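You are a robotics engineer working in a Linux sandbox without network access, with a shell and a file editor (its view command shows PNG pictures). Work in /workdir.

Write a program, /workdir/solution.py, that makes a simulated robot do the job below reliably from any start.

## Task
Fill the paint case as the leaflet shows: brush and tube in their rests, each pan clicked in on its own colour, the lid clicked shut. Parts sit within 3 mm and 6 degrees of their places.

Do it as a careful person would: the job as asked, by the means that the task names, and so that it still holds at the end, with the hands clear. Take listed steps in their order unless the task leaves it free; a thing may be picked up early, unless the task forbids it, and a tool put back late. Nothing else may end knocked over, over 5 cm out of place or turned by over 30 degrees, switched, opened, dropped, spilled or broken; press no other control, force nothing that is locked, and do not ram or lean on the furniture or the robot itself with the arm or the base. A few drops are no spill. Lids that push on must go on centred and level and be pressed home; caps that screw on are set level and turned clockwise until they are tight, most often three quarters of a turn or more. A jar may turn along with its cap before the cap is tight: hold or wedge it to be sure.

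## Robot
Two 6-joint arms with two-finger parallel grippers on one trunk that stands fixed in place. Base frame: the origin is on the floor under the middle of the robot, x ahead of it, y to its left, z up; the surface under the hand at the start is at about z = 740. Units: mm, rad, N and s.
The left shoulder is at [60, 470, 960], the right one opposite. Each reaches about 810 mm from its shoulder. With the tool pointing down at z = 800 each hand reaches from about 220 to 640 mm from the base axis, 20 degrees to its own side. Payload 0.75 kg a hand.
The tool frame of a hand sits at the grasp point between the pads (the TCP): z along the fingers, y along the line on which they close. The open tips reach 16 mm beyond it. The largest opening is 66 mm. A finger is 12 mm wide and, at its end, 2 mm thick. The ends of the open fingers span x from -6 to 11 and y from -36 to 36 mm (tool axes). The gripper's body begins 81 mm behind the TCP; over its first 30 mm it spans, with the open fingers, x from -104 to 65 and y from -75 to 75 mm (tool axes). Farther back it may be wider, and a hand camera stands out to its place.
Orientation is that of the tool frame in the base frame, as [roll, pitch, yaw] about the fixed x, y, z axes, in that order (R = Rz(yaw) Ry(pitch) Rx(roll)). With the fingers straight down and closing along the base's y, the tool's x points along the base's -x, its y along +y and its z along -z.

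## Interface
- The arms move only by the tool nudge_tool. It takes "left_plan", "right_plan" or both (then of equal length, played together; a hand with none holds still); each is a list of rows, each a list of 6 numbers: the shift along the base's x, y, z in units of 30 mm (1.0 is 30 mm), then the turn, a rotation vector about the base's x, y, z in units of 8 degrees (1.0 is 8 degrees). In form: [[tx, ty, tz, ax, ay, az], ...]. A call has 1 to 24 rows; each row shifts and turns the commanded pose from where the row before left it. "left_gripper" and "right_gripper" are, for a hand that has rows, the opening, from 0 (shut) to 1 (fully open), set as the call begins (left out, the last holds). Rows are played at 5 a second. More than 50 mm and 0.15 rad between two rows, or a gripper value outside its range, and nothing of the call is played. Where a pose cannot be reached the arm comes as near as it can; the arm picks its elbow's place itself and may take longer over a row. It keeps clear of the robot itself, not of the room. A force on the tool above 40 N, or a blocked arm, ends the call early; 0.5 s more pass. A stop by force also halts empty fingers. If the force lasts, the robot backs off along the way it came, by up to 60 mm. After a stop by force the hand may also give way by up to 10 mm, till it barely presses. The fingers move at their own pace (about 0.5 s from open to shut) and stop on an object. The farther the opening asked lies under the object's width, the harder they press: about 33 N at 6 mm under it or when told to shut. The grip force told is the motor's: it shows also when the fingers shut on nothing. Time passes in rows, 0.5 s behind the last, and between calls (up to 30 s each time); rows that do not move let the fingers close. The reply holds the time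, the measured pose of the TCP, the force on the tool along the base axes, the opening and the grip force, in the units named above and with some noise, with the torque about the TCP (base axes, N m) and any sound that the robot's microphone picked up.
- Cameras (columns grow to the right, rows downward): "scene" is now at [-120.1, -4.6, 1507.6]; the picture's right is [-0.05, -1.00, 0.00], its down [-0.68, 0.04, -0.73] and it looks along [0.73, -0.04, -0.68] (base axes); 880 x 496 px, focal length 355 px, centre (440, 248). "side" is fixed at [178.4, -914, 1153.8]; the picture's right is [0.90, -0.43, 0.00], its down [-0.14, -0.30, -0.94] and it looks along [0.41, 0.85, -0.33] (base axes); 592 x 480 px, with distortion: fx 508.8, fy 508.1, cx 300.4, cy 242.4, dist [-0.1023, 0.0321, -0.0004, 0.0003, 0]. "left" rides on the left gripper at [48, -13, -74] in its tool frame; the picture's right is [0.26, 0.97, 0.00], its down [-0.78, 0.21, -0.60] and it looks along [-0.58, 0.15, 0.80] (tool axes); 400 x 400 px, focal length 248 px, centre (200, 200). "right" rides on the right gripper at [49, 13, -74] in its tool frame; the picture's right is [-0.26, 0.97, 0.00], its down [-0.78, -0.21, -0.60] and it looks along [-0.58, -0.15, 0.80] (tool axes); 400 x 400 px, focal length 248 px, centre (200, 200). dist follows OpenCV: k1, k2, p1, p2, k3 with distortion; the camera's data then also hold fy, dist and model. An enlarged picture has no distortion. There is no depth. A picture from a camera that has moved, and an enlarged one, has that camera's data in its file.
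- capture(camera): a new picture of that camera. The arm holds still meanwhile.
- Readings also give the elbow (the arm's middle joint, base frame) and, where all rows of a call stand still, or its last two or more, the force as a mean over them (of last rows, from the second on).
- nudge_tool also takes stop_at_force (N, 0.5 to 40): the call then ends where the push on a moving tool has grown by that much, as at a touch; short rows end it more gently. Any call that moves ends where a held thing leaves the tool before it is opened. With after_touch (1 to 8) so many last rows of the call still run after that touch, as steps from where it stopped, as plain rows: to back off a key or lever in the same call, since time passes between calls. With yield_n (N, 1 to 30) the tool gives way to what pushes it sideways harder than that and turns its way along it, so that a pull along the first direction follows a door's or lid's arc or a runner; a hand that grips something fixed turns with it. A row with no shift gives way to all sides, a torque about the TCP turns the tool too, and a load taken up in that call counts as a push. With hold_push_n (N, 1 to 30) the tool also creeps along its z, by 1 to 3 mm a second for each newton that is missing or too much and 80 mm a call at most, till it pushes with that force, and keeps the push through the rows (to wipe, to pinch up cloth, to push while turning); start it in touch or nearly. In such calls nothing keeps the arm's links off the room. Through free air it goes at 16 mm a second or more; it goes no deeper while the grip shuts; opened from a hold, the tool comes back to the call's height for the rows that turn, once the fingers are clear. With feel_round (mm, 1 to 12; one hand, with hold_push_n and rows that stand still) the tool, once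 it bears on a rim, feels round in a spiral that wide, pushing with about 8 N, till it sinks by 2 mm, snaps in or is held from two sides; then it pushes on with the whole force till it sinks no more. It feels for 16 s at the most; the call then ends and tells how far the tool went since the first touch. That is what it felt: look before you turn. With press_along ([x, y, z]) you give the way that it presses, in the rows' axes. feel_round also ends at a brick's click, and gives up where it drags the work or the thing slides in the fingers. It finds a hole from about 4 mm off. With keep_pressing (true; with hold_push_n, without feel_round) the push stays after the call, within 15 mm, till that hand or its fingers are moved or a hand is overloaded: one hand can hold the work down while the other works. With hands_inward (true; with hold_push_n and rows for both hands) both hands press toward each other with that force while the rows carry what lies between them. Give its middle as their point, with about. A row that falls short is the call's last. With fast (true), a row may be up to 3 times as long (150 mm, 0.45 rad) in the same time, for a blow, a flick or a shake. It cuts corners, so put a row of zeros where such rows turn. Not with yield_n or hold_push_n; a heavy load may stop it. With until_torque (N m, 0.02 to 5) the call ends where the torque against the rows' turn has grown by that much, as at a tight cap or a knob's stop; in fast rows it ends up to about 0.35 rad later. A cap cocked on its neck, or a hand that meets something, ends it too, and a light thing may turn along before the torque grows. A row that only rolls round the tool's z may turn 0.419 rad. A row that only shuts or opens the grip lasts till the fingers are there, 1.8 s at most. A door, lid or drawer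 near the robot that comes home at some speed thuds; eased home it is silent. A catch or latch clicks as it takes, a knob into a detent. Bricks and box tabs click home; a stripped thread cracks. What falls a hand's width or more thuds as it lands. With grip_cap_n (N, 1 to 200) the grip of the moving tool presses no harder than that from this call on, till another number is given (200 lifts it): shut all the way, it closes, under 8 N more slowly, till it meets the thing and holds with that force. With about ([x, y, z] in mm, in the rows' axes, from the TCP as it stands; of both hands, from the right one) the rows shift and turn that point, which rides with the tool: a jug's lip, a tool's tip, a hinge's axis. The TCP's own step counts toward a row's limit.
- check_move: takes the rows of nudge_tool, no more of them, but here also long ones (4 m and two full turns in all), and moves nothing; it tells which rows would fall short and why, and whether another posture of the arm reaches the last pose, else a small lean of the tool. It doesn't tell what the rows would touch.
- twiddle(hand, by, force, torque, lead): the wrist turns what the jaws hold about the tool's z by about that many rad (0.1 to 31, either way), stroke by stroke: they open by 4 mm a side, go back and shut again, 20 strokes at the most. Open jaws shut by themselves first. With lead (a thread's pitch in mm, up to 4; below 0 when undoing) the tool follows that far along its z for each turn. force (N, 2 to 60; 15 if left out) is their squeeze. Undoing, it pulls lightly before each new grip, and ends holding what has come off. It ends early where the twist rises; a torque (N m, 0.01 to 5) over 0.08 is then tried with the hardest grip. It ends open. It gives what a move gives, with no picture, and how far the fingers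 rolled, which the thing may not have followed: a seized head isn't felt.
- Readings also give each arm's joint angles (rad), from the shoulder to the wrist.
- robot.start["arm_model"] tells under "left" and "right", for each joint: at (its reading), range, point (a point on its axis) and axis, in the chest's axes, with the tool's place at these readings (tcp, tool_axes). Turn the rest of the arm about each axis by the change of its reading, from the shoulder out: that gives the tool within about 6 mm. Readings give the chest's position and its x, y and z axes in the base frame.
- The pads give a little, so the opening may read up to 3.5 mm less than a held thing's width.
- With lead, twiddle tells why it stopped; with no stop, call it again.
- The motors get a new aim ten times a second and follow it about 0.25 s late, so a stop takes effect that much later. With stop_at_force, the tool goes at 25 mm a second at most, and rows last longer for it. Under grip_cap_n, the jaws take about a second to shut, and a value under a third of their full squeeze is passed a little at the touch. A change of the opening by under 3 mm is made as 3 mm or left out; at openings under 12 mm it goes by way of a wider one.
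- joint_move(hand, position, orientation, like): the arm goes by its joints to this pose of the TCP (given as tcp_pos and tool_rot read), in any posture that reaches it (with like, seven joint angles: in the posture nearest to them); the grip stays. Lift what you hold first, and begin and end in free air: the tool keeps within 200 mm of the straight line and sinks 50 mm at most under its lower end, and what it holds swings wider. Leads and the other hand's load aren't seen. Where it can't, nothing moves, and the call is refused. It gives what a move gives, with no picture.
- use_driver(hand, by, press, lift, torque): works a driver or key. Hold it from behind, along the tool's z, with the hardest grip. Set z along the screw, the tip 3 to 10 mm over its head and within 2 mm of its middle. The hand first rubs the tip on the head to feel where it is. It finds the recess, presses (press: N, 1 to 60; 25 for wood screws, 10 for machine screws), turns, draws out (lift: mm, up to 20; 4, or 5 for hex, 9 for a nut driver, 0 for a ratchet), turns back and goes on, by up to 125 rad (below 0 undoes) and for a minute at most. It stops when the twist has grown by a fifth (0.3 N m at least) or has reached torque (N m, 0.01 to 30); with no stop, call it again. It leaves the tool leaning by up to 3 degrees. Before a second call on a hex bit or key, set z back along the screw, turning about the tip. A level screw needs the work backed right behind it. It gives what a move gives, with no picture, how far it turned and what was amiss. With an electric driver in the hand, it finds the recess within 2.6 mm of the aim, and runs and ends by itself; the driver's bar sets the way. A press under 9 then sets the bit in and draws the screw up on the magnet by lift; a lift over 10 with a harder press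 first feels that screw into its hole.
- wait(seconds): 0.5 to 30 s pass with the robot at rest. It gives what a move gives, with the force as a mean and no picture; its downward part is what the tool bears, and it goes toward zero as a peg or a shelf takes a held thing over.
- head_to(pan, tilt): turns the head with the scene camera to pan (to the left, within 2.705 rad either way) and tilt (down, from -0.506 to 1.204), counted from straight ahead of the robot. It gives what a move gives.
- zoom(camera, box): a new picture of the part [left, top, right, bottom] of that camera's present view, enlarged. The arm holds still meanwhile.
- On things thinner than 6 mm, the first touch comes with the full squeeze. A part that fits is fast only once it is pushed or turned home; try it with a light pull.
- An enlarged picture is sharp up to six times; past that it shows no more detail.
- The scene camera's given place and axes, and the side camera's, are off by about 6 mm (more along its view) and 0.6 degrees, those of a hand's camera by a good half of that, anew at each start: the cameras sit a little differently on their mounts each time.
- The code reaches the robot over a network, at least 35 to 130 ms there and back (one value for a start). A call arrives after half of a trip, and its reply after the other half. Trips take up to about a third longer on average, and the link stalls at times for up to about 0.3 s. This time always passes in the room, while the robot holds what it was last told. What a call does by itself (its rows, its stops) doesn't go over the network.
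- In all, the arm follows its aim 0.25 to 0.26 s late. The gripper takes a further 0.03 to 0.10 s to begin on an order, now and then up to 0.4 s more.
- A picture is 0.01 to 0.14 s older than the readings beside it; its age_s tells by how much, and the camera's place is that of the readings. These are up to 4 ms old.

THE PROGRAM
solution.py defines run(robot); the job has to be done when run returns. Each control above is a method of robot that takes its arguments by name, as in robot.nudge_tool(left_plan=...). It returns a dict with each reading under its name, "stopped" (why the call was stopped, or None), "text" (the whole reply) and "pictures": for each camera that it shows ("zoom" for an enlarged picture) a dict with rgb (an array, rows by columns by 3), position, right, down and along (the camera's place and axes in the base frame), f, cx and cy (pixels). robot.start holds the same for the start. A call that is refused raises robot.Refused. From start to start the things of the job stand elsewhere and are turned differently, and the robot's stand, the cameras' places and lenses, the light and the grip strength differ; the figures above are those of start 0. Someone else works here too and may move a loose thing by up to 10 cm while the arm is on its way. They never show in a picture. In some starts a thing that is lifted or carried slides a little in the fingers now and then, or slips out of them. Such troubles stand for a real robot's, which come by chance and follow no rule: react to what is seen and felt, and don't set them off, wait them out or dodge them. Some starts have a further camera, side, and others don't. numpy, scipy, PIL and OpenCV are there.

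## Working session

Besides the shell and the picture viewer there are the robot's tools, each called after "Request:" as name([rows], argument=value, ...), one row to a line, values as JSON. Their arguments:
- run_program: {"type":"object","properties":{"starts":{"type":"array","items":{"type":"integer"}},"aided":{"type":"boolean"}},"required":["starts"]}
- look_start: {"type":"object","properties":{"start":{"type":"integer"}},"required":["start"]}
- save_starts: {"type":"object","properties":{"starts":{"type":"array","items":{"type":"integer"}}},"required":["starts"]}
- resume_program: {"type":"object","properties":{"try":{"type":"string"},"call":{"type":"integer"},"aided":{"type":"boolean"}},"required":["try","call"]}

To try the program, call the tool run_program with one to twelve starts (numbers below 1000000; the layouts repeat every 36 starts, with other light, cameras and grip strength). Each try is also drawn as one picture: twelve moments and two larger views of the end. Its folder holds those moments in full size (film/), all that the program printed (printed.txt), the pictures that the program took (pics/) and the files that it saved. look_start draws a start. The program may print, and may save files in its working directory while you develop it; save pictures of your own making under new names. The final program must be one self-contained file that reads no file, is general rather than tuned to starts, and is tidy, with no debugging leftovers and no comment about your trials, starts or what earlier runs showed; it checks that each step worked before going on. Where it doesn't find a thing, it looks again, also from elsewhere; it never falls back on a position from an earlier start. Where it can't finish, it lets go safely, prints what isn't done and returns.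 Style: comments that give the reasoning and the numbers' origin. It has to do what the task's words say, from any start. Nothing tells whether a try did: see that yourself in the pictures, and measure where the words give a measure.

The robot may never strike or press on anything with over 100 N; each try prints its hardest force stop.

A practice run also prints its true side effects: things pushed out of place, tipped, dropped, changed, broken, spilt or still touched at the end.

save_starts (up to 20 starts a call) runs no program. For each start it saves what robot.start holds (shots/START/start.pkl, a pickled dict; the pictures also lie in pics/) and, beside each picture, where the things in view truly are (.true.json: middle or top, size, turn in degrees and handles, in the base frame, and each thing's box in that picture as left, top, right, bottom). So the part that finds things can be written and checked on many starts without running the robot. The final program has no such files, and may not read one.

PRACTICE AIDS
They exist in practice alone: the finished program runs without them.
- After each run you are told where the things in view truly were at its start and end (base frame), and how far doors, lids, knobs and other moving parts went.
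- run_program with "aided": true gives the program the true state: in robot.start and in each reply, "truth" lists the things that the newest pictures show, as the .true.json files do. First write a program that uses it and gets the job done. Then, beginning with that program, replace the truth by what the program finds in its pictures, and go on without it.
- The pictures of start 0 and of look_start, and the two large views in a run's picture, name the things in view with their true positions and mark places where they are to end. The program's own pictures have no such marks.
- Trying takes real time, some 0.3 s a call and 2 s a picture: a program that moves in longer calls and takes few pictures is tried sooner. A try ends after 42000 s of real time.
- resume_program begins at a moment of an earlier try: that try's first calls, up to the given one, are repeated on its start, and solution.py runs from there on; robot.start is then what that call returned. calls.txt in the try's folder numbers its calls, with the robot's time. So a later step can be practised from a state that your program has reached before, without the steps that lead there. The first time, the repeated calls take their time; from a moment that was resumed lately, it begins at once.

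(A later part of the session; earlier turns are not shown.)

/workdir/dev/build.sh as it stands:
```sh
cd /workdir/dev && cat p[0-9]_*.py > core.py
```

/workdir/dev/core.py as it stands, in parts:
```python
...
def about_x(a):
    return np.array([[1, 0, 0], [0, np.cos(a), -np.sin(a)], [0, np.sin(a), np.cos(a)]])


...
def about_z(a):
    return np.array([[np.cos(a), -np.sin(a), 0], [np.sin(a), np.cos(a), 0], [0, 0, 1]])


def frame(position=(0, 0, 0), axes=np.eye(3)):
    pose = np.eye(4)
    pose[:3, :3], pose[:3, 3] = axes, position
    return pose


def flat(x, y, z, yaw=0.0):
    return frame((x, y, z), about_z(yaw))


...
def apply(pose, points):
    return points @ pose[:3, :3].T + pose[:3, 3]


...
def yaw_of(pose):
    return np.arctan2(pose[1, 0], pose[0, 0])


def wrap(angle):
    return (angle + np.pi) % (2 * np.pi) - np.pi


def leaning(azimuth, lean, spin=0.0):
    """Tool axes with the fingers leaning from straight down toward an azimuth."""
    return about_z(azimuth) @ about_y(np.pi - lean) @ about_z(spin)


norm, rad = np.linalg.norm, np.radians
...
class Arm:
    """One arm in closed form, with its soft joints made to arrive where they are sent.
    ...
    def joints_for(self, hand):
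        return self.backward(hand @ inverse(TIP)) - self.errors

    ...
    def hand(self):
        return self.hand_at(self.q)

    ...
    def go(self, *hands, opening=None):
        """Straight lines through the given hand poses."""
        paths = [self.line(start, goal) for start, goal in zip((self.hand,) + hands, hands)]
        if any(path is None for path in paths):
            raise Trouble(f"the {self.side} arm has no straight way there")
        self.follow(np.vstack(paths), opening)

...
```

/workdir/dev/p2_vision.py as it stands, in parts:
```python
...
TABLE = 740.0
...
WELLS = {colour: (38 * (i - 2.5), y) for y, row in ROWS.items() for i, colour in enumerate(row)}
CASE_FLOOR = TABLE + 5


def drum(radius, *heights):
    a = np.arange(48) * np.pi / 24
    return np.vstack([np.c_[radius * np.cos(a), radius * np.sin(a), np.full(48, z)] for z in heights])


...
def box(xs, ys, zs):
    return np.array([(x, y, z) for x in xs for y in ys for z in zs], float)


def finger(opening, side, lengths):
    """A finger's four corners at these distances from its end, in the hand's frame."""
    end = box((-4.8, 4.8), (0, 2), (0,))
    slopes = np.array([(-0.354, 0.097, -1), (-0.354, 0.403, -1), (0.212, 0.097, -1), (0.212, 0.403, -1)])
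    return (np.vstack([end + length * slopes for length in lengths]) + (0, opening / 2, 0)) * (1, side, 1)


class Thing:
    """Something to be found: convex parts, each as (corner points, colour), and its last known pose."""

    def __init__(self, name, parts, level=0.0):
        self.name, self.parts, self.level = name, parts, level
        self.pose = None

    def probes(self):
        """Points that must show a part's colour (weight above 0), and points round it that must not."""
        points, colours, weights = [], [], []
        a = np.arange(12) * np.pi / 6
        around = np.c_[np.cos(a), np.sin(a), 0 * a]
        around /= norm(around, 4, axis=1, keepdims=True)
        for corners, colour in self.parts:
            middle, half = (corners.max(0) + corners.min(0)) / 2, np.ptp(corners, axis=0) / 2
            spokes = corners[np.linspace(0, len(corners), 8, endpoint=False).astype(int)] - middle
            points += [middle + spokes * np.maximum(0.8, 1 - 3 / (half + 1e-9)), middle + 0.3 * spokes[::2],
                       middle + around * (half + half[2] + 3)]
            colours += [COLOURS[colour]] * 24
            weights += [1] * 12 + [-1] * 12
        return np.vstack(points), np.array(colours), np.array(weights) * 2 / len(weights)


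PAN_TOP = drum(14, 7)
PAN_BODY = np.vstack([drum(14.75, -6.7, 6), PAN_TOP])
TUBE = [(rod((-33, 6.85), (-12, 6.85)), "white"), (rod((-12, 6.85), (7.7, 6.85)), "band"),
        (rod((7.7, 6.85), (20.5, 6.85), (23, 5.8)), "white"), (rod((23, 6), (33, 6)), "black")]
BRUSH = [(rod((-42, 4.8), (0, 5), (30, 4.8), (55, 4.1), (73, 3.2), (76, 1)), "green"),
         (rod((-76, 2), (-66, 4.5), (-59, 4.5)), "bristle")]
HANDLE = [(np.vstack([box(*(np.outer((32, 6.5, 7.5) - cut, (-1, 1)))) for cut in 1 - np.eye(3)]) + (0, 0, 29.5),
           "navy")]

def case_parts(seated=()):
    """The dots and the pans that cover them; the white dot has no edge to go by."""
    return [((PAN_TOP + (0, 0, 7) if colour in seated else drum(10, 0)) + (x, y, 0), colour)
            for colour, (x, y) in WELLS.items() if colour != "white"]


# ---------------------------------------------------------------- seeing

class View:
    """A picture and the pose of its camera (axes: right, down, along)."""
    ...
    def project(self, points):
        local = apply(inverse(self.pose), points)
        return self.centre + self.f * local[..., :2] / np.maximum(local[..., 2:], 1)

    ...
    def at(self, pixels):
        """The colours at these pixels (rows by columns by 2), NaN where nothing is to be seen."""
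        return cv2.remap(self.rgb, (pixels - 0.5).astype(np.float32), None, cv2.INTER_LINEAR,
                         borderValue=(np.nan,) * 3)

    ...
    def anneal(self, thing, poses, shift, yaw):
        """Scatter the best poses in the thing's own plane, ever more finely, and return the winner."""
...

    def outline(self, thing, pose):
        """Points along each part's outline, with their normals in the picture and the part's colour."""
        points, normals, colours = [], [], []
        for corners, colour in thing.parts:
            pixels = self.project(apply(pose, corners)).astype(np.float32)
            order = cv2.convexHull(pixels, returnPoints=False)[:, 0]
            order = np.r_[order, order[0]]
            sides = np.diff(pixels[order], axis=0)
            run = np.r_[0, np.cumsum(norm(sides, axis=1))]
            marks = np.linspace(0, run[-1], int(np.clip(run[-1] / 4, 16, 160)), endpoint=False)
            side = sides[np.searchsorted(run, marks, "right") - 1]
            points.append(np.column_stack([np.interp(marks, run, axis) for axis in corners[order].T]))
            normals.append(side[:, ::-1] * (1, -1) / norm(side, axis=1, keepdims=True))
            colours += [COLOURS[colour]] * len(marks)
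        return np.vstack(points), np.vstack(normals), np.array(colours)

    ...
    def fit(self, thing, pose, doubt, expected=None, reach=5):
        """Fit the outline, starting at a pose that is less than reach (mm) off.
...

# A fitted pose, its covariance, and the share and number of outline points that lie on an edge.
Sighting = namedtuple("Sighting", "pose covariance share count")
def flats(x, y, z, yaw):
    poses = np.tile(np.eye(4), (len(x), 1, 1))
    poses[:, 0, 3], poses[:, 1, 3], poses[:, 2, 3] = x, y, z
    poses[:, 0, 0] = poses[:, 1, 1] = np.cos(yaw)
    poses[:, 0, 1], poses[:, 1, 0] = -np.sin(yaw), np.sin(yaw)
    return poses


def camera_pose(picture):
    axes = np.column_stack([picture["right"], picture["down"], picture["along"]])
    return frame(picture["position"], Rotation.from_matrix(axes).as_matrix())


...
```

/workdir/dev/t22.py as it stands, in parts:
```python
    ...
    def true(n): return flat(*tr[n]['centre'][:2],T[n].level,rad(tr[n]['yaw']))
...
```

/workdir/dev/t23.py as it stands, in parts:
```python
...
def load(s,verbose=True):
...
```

View /workdir/pics/a.png

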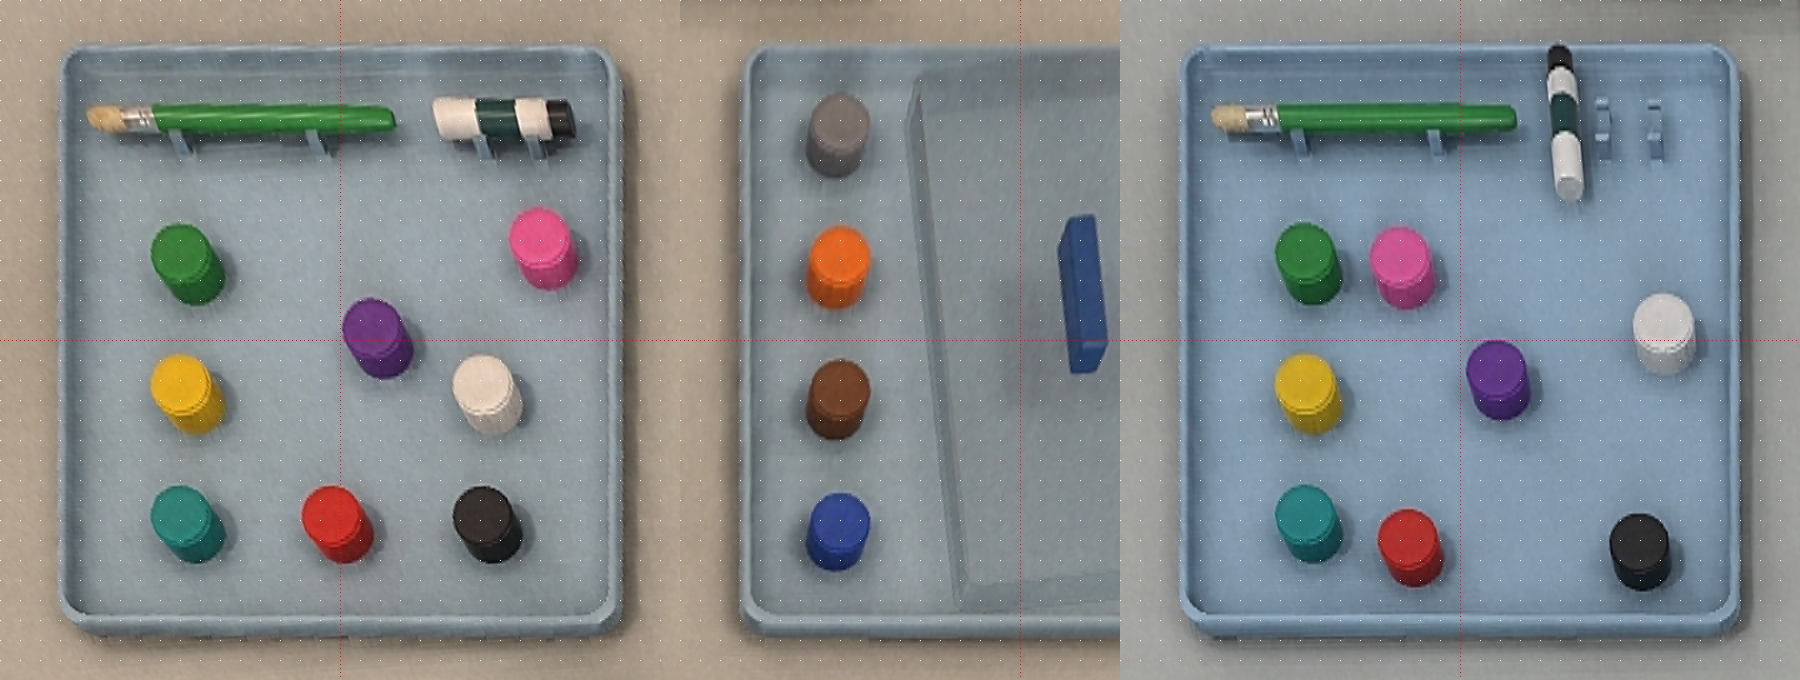

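```bash
cd /workdir && python - <<'E'
p='dev/p2_vision.py'; s=open(p).read()
a=s.index('class Thing:'); b=s.index('    def probes(self)')
s=s[:a]+'''class Thing:
    """Something on the table, with its last known pose.

    parts are what the cameras go by: convex bodies as (corner points, colour). solids are what the
    hand must miss: (corner points, wall thickness or FILLED). level is the height of the thing's
    frame where it lies at first.
    """

    def __init__(self, name, parts, level=0.0, solids=(), pose=None):
        self.name, self.parts, self.level, self.solids, self.pose = name, parts, level, solids, pose

'''+s[b:]
s=s.replace("around /= norm(around, 4, axis=1, keepdims=True)","around /= abs(around).max(1, keepdims=True)")
s=s.replace("CASE_FLOOR = TABLE + 5\n","CASE_FLOOR, TRAY_FLOOR = TABLE + 5, TABLE + 4\nFILLED = -1\n")
a=s.index('def case_parts'); b=s.index('# ---------------------------------------------------------------- seeing')
s=s[:a]+'''# The plates across the middle of the case, as x: (half length, height): two rests for the brush,
# a divider, two rests for the tube.
PLATES = {-73: (8.5, 7.5), -4.5: (8.5, 7.5), 44.5: (9, 9.5), 70: (10.5, 9.5), 96: (10.5, 9.5)}
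FOOTPRINT = box((-128, 128), (-67, 67), (0,))
CASE_SOLIDS = ([(FOOTPRINT, FILLED), (box((-123, 123), (-62, 62), (5,)), 2)]
               + [(drum(16.4, 4.5) + (x, y, 0), 2) for x, y in WELLS.values()]
               + [(box((x - 1, x + 1), (-half, half), (top,)), FILLED) for x, (half, top) in PLATES.items()])
TRAY_SOLIDS = [(box((-144, 144), (-140, 140), (0,)), FILLED), (box((-141, 141), (-137, 137), (10,)), 5)]
TRAY_RESTS = [(box((95, 115), (y - 3, y + 3), (10,)), FILLED) for y in (82, 13, -71.5, -97.5)]


def case_parts(seated=()):
    """The dots, or the pans that cover them. White on the white floor has no edge to go by."""
    return [((PAN_TOP + (0, 0, 7) if colour in seated else drum(10, 0)) + (x, y, 0), colour)
            for colour, (x, y) in WELLS.items() if colour != "white"]


class Piece(Thing):
    """A thing that goes into the case.

    seat is its place in the case's frame, width what the fingers close on, grasps are hand poses
    in its own frame, and turns are the rotations that leave it looking the same.
    """

    def __init__(self, name, parts, level, seat, width, grasps, turns, solids=()):
        super().__init__(name, parts, level, solids)
        self.seat, self.width, self.grasps = frame(seat), width, grasps
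        self.turns = [frame(axes=axes) for axes in turns]
        self.seated = False


def pinch(point, lean, past, azimuth=0.0):
    """The hand with its pads on a point and its fingertips `past` beyond it, closing level."""
    return frame(point, leaning(azimuth, lean)) @ frame((0, 0, past))


LEANS = rad([-10, 0, 8, 15, 20, 25, 30, 35, 40])


def pan(colour):
    # The fingers' lowest corner (they are 9.6 mm wide) stays 8 mm under the top, above the well's ring.
    grasps = [pinch((0, 0, -1 + 3.5 * np.cos(lean) + 4.8 * abs(np.sin(lean))), lean, 3.5) for lean in LEANS]
    return Piece(colour, [(PAN_TOP, colour), (PAN_BODY, colour)], TRAY_FLOOR + 7, (*WELLS[colour], 7), 30,
                 grasps, [about_z(a) for a in rad(np.arange(0, 360, 10))])


def stick(name, parts, level, x, width):
    grasps = [pinch((0, 0, 0), lean, 3, end) for lean in LEANS for end in (0, np.pi)]
    return Piece(name, parts, level, (x, 0, 10), width, grasps, [about_x(a) for a in rad(np.arange(-40, 41, 5))])


def all_pieces():
    """In the leaflet's order. Within one of its steps the order is free, and keeps each arm at work longer."""
    order = "red yellow orange blue purple pink green teal brown grey white black"
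    lid = Piece("lid", HANDLE, TRAY_FLOOR, (0, 0, 0), 13, [pinch((0, 0, 31), lean, 4) for lean in LEANS[:6]],
                [about_z(0), about_z(np.pi)], [(FOOTPRINT + (0, 0, 22), FILLED)])
    return ([stick("tube", TUBE, TRAY_FLOOR + 8.5, 83.3, 14), stick("brush", BRUSH, TRAY_FLOOR + 10, -39, 10)]
            + [pan(colour) for colour in order.split()] + [lid])


'''+s[b:]
s=s.replace('''    def outline(self, thing, pose):''','''    def trays(self):
        """The two trays: large patches that are bluer than the table (blue over red is 1.25 times its)."""
        spots = np.stack(np.mgrid[200:800:2, -700:700:2, TABLE + 12:TABLE + 13], -1)[:, :, 0]
        colours = np.nan_to_num(self.at(self.project(spots))) / self.white
        blue = (colours[..., 2] > 1.12 * colours[..., 0]).astype(np.uint8)
        patches = cv2.findContours(cv2.morphologyEx(blue, cv2.MORPH_OPEN, np.ones((5, 5))),
                                   cv2.RETR_EXTERNAL, cv2.CHAIN_APPROX_NONE)[0]
        trays = []
        for patch in sorted(patches, key=cv2.contourArea)[-2:]:
            (x, y), _, angle = cv2.minAreaRect(spots[patch[:, 0, 1], patch[:, 0, 0], :2].astype(np.float32))
            # The near wall's outside shows too, and draws the middle 4 mm toward the robot.
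            pose = flat(x + 4, y, TRAY_FLOOR, wrap(4 * rad(angle)) / 4)
            trays.append(Thing("tray", [], solids=TRAY_SOLIDS + TRAY_RESTS * int(y > 0), pose=pose))
        return trays

    def outline(self, thing, pose):''')
s=s.replace('''# A fitted pose, its covariance''','''    def locate(self, thing, expected, doubt, shift, yaw):
        """Find a thing that is expected within about shift (mm) and yaw (rad): by colour, then by outline."""
        pose, _ = self.anneal(thing, expected[None], shift, yaw)
        starts = [pose @ flat(x, y, 0) for x, y in ((0, 0), (3, 0), (-3, 0), (0, 3), (0, -3))]
        return max((self.fit(thing, start, doubt, pose) for start in starts), key=lambda seen: seen.count)


# A fitted pose, its covariance''').replace("good)\n\n\n    def locate","good)\n\n    def locate")
open(p,'w').write(s)
E
cat > dev/p4_plan.py <<'E'


# ---------------------------------------------------------------- planning

class Ground:
    """The height of everything on the table, on a grid of 1 mm."""

    CORNER, SIZE = np.array([100, -700]), np.array([750, 1400])
    RADII = (1, 2, 3, 4, 6)

    def __init__(self, things, taken=None):
        """`taken` is the thing to be gripped, whose own parts are no obstacle."""
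        # The robot's plate with a margin, and the space that the leaflet leans into.
        solids = [(box((100, 195), (-700, 700), (850,)), FILLED), (box((775, 850), (-230, 230), (1000,)), FILLED)]
        for thing in things:
            parts = [] if thing is taken else [(corners, FILLED) for corners, _ in thing.parts]
            if thing.pose is not None:
                solids += [(apply(thing.pose, corners), wall) for corners, wall in [*thing.solids, *parts]]
        self.heights = np.full(self.SIZE, TABLE, np.float32)
        for corners, wall in sorted(solids, key=lambda solid: solid[0][:, 2].max()):
            hull = cv2.convexHull(np.column_stack(self.cells(corners)[::-1]))
            cv2.drawContours(self.heights, [hull], 0, corners[:, 2].max(), wall)
        self.grown = [cv2.dilate(self.heights, cv2.getStructuringElement(cv2.MORPH_ELLIPSE, (2 * r + 1,) * 2))
                      for r in self.RADII]
        self.free = cv2.distanceTransform((self.heights == TABLE).astype(np.uint8), cv2.DIST_L2, 5)

    def cells(self, points):
        cells = np.clip(np.rint(points[..., :2] - self.CORNER), 0, self.SIZE - 1).astype(np.int32)
        return cells[..., 0], cells[..., 1]

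    def clearance(self, points):
        """About how far the nearest of these points is from anything, downward or sideways."""
        cells, z = self.cells(points), points[:, 2]
        beside = [max(r, (z - grown[cells]).min()) for r, grown in zip(self.RADII, self.grown)]
        return min((z - self.heights[cells]).min(), *beside)


def hand_points(opening):
    """Points on the fingers, on the camera's front, on the gripper's body and on the wrist."""
    fingers = np.vstack([finger(opening, side, (0, 2, 4, 7, 10, 14, 19, 25, 35, 50, 70)) for side in (1, -1)])
    return np.vstack([fingers, (fingers + fingers[np.arange(len(fingers)) ^ 2]) / 2,
                      box((61,), (-25, 0, 25), (-80,)), box(np.linspace(-107, 61, 9), np.linspace(-75, 75, 9), (-98,)),
                      box((-45, 45), (-45, 45), (-150, -217))])


def strain(arm, hand, ground, points, spare=0.02):
    """How awkward a hand pose is: 0 is upright and free, infinite is out of reach or in collision.

    spare is the room (rad) that the joints need beyond the pose.
    """
    q = arm.joints_for(hand)
    room = arm.room(q) - spare
    if not room > 0:
        return np.inf
    gap = ground.clearance(apply(hand, points))
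    if gap < 0.3:
        return np.inf
    lean = np.arccos(np.clip(-hand[2, 2], -1, 1))
    return ((max(0, 0.1 - room) / 0.06) ** 2 + max(0, 4 - gap) ** 2 + (lean / 0.4) ** 2
            + 0.5 * q[3] ** 2 + 0.15 * q[5] ** 2)


# Pressing with 30 N takes a command 0.06 rad beyond the shoulder's pose.
PRESS_ROOM = 0.07
# How much wider than a thing the fingers come down, and how much they open to let it go.
WIDE, LOOSE = 11, 7


def ranked(arm, piece, pose, grasp, ground, opening, spare):
    """The ways to hold a piece at a pose with a grasp, best first, as (strain, hand pose)."""
    points = hand_points(opening)
    hands = [pose @ same @ grasp for same in piece.turns]
    ways = [(strain(arm, hand, ground, points, spare), hand) for hand in hands]
    return sorted((way for way in ways if way[0] < np.inf), key=lambda way: way[0])


def plan_transfer(arm, piece, target, ground, spare=PRESS_ROOM):
    """The best (strain, grasp, hand pose at the piece) that also serves at the target."""
    best = (np.inf, None, None)
    for grasp in piece.grasps:
        takes = ranked(arm, piece, piece.pose, grasp, ground, piece.width + WIDE, 0.02)
        if takes and takes[0][0] < best[0]:
            puts = ranked(arm, piece, target, grasp, ground, piece.width + LOOSE, spare)
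            if puts and takes[0][0] + puts[0][0] < best[0]:
                best = (takes[0][0] + puts[0][0], grasp, takes[0][1])
    return best


def awkwardness(places, loads):
    """How badly each of these poses of the case suits the loads, which are (arm, piece).

    Upright fingers reach 600 mm from the shoulder; pans may go in leaning, the others hardly.
    Nearer than x = 300 the leaning wrist comes close to the robot's plate.
    """
    total = np.zeros(len(places))
    for arm, piece in loads:
        spots = (places @ piece.seat)[:, :2, 3]
        beyond = norm(spots - arm.shoulder[:2], axis=1) - 600
        total += np.maximum(0, beyond / 40 if piece.name in WELLS else (beyond + 45) / 25) ** 2
        total += np.maximum(0, (300 - spots[:, 0]) / 15) ** 2
    return total


def plan_slide(arms, case, loads, others):
    """Where to drag the case next: (arm, hand at a plate, hand at the goal), or None if it stands well."""
    x, y, a = np.mgrid[280:600:12, -150:151:12, -90:91:10].reshape(3, -1)
    here = np.r_[case.pose[:2, 3], yaw_of(case.pose)]
    steps = np.c_[x, y, here[2] + rad(a)] - here
    effort = norm(steps * (1, 1, 100), axis=1) / 300
    gains = awkwardness(case.pose[None], loads) - effort - awkwardness(flats(x, y, 0, here[2] + rad(a)), loads)
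    # The edge of the case keeps 14 mm from everything, or what it has now.
    corners = FOOTPRINT[[0, 1, 3, 2, 0]]
    edge = np.vstack([np.linspace(p, q, 20) for p, q in zip(corners, corners[1:])])
    floor, ground = Ground(others), Ground(others + [case])
    needed = np.clip(floor.free[floor.cells(apply(case.pose, edge))].min() - 1, 1, 14)
    points = hand_points(14)
    grips = [(arm, pinch((plate, 0, 4 + 4.8 * abs(np.sin(lean))), lean, 2, side), abs(plate) / 50 + (plate != 44.5))
             for arm in arms for plate in PLATES for lean in LEANS for side in (np.pi / 2, -np.pi / 2)]
    grips = [(strain(arm, case.pose @ grip, ground, points) + extra, arm, grip) for arm, grip, extra in grips]
    grips = sorted((grip for grip in grips if grip[0] < np.inf), key=lambda grip: grip[0])[:12]
    for index in np.argsort(-gains)[:(gains > 1.5).sum()]:
        x, y, yaw = (here + np.linspace(0, 1, 25)[:, None] * steps[index]).T
        way = flats(x, y, case.pose[2, 3], yaw)
        if floor.free[floor.cells((way[:, :3, :3] @ edge.T + way[:, :3, 3:]).transpose(0, 2, 1))].min() < needed:
            continue
        for _, arm, grip in grips:
            if all(strain(arm, pose @ grip, floor, points) < 12 for pose in way[::-4]):
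                path = np.array([arm.joints_for(pose @ grip) for pose in way])
                if abs(np.diff(path, axis=0)).max() < 0.5:
                    return arm, grip, way[-1]
    return None
E
sh dev/build.sh
cat > dev/t28.py <<'E'
import sys,time,json,glob; sys.path.insert(0,'/workdir/dev')
from core import *
import pickle
np.set_printoptions(precision=1,suppress=True,linewidth=160)
class Fake:
    def __init__(s,st): s.start=st
NAMES={'tube':'paint tube','brush':'short brush','lid':'case lid','case':'paint case'}
def world(s):
    st=pickle.load(open(f'/workdir/shots/{s}/start.pkl','rb')); tr={}
    for f in glob.glob(f'/workdir/shots/{s}/**/*.true.json',recursive=True):
        d=json.load(open(f)); d=d if isinstance(d,list) else [v for v in d.values() if isinstance(v,list)][0]
        tr.update({t['name']:t for t in d})
    arms=[Arm(Fake(st),h) for h in('left','right')]; P=all_pieces(); case=Thing('case',case_parts(),CASE_FLOOR,CASE_SOLIDS)
    for t in P+[case]:
        k=tr.get(NAMES.get(t.name,t.name+' paint pan'))
        if k: t.pose=flat(*k['centre'][:2],t.level if t.name in('lid','case') else k['centre'][2],rad(k['yaw']))
    N={p.name:p for p in P}; trays=[]
    if N['brush'].pose is not None: trays.append(Thing('tray',[],solids=TRAY_SOLIDS+TRAY_RESTS,pose=N['brush'].pose@flat(0,0,-10,np.pi/2)@flat(-105,-47.5,0)))
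    p=st['pictures']['scene']; V=View(p['rgb'],p['f'],(p['cx'],p['cy']),camera_pose(p)); g=np.stack(np.meshgrid(np.arange(240,700,10),np.arange(-450,450,10),[740]),-1)[:,:,0]
    g=V.at(V.project(g)).reshape(-1,3); V.white=np.nanmedian(g[g.max(1)>100],axis=0)
    if N['grey'].pose is not None and N['blue'].pose is not None:
        a,b=N['grey'].pose[:3,3],N['blue'].pose[:3,3]; trays.append(Thing('tray',[],solids=TRAY_SOLIDS,pose=flat(*(a+b)[:2]/2,744,np.arctan2(*(a-b)[1::-1]))@flat(0,-91,0)))
    return arms,P,case,trays
if __name__=='__main__':
  ims=[]
  for s in map(int,sys.argv[1:]):
    arms,P,case,trays=world(s); miss=[p.name for p in P if p.pose is None]; P=[p for p in P if p.pose is not None]
    loads=[(arms[p.name in('blue','orange','brown','grey','lid')],p) for p in P]; t0=time.time(); out=[f"{awkwardness(case.pose[None],loads)[0]:.0f}"]; c0=case.pose
    for k in range(4):
        r=plan_slide(arms,case,loads,P+trays)
        if r is None: break
        arm,grip,goal=r; out.append(f"{arm.side[0]}{grip[0,3]:.0f}/{np.degrees(np.arccos(-grip[2,2])):.0f}>({goal[0,3]:.0f},{goal[1,3]:.0f},{np.degrees(yaw_of(goal)):.0f},d{np.degrees(wrap(yaw_of(goal)-yaw_of(case.pose))):.0f})={awkwardness(goal[None],loads)[0]:.1f}"); case.pose=goal
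    t1=time.time(); o=[]
    im=np.clip((Ground(P+trays+[case]).heights-735)*8,0,255).astype(np.uint8); cv2.drawContours(im,[cv2.convexHull((apply(c0,FOOTPRINT)[:,1::-1]-[-700,100]).astype(np.int32))],0,255,2); ims.append(cv2.resize(im[700:50:-1,1300:100:-1],None,fx=.25,fy=.25,interpolation=cv2.INTER_AREA))
    for arm,p in loads:
        c,g,h=plan_transfer(arm,p,case.pose@p.seat,Ground(P+trays+[case],p))
        if c>7: o.append(f"{p.name} {c:.0f}"+(f"/{np.degrees(np.arccos(-h[2,2])):.0f}" if h is not None else ''))
        p.pose=case.pose@p.seat
    print(s,*out,miss or '',f'{t1-t0:.1f}s {time.time()-t1:.1f}s',*o,flush=True)
  while len(ims)%6: ims.append(ims[0]*0)
  cv2.imwrite('/workdir/pics/a.png',np.vstack([np.hstack(ims[i:i+6]) for i in range(0,len(ims),6)]))
E
python dev/t28.py $(seq 0 35)
```

```text
0 237 r44/15>(364,6,-130,d-80)=4.4  0.2s 1.0s
1 135 l-4/15>(352,6,76,d90)=3.5  0.1s 0.9s grey 14/40
2 220 r-4/0>(376,-54,-4,d-40)=32.1  0.3s 0.9s tube 7/20 white 16/35 black 9/25
3 144 r44/0>(388,-6,167,d10)=9.6  0.2s 0.9s yellow 8/30
4 70 r44/0>(388,18,-179,d0)=5.1  0.1s 0.9s tube inf
5 108 r44/15>(388,6,-144,d-60)=2.8  0.1s 0.9s
6 360 r44/8>(376,-54,7,d90)=27.6 r44/0>(376,-18,-3,d-10)=17.1  0.3s 0.9s tube 10/29 white 10/25
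7 46 l44/0>(388,6,-143,d30)=2.8  0.1s 0.9s
8 151 l-73/8>(364,6,66,d90)=4.7  0.1s 0.9s tube inf blue 7/20
9 226 r44/20>(376,6,5,d50)=11.3  0.2s 0.9s tube inf blue 7/25
10 156 r44/25>(388,6,-145,d20)=2.7  0.1s 0.9s
11 170 r-4/30>(376,-6,15,d20)=9.9  0.1s 0.9s blue 8/20
12 251 r-4/0>(340,18,-74,d-80)=8.4 r44/0>(328,30,-84,d-10)=6.0  0.2s 0.9s
13 242 l-4/35>(340,18,88,d60)=2.1  0.1s 0.9s teal 7/15 grey 14/35
14 277 r44/20>(376,-6,18,d90)=9.3  0.1s 0.9s blue 9/25
15 71 r44/0>(388,6,-157,d10)=3.2  0.1s 0.9s
16 115 l-4/25>(376,-6,40,d30)=5.9 l44/0>(340,6,80,d40)=3.0  0.2s 0.9s tube inf
17 148 r-4/30>(340,6,93,d-10)=2.5  0.1s 0.9s teal 8/20
18 257 r44/20>(328,-30,-102,d-20)=16.3 r44/0>(340,-30,-102,d0)=13.7  0.3s 1.0s
19 127 r44/8>(340,-18,-102,d-10)=10.2  0.2s 1.0s
20 241 r-73/0>(376,-30,-2,d-30)=20.6 r44/0>(328,-6,-72,d-70)=18.2 r44/0>(316,30,-82,d-10)=14.7  0.4s 1.0s tube inf
21 120 r44/15>(388,-6,-144,d-90)=4.0  0.1s 0.9s
22 162 r44/0>(340,-66,-107,d-30)=29.7 r44/0>(328,-54,-107,d0)=26.2  0.4s 0.9s tube 9/25 purple 9/25 white 9/20
23 254 r44/8>(388,18,-178,d20)=5.0  0.1s 0.9s tube 7/21 yellow 8/20
24 133 l44/25>(340,18,94,d10)=2.0  0.1s 0.9s blue 7/15
25 214 r-73/0>(340,-18,87,d60)=6.1  0.1s 0.9s teal 10/25
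26 116 r-4/8>(328,18,-81,d-80)=8.2  0.1s 0.9s
27 231 r-4/20>(376,6,9,d30)=10.5 l44/0>(328,30,-81,d-90)=7.3  0.2s 1.0s
28 225 r-73/15>(340,30,85,d60)=3.3  0.1s 0.9s tube 17/27 grey 8/20
29 84 l44/0>(340,18,89,d-60)=2.1  0.1s 0.9s
30 191 r-4/30>(352,-6,69,d90)=5.0 l44/0>(340,6,89,d20)=2.4  0.2s 0.9s tube inf teal 7/15
31 154 r-4/15>(376,-30,0,d0)=19.9 r44/0>(328,6,-80,d-80)=10.5  0.3s 0.9s
32 68 l44/0>(340,18,92,d-20)=2.1  0.1s 0.9s
33 298 r44/0>(364,18,125,d-90)=6.4 r44/8>(340,18,95,d-30)=2.0  0.2s 0.9s tube inf brush 8/25
34 116 l44/20>(388,6,-146,d30)=2.7  0.1s 0.9s
35 160 l44/35>(340,-18,85,d20)=6.1  0.1s 0.9s teal 10/25
```

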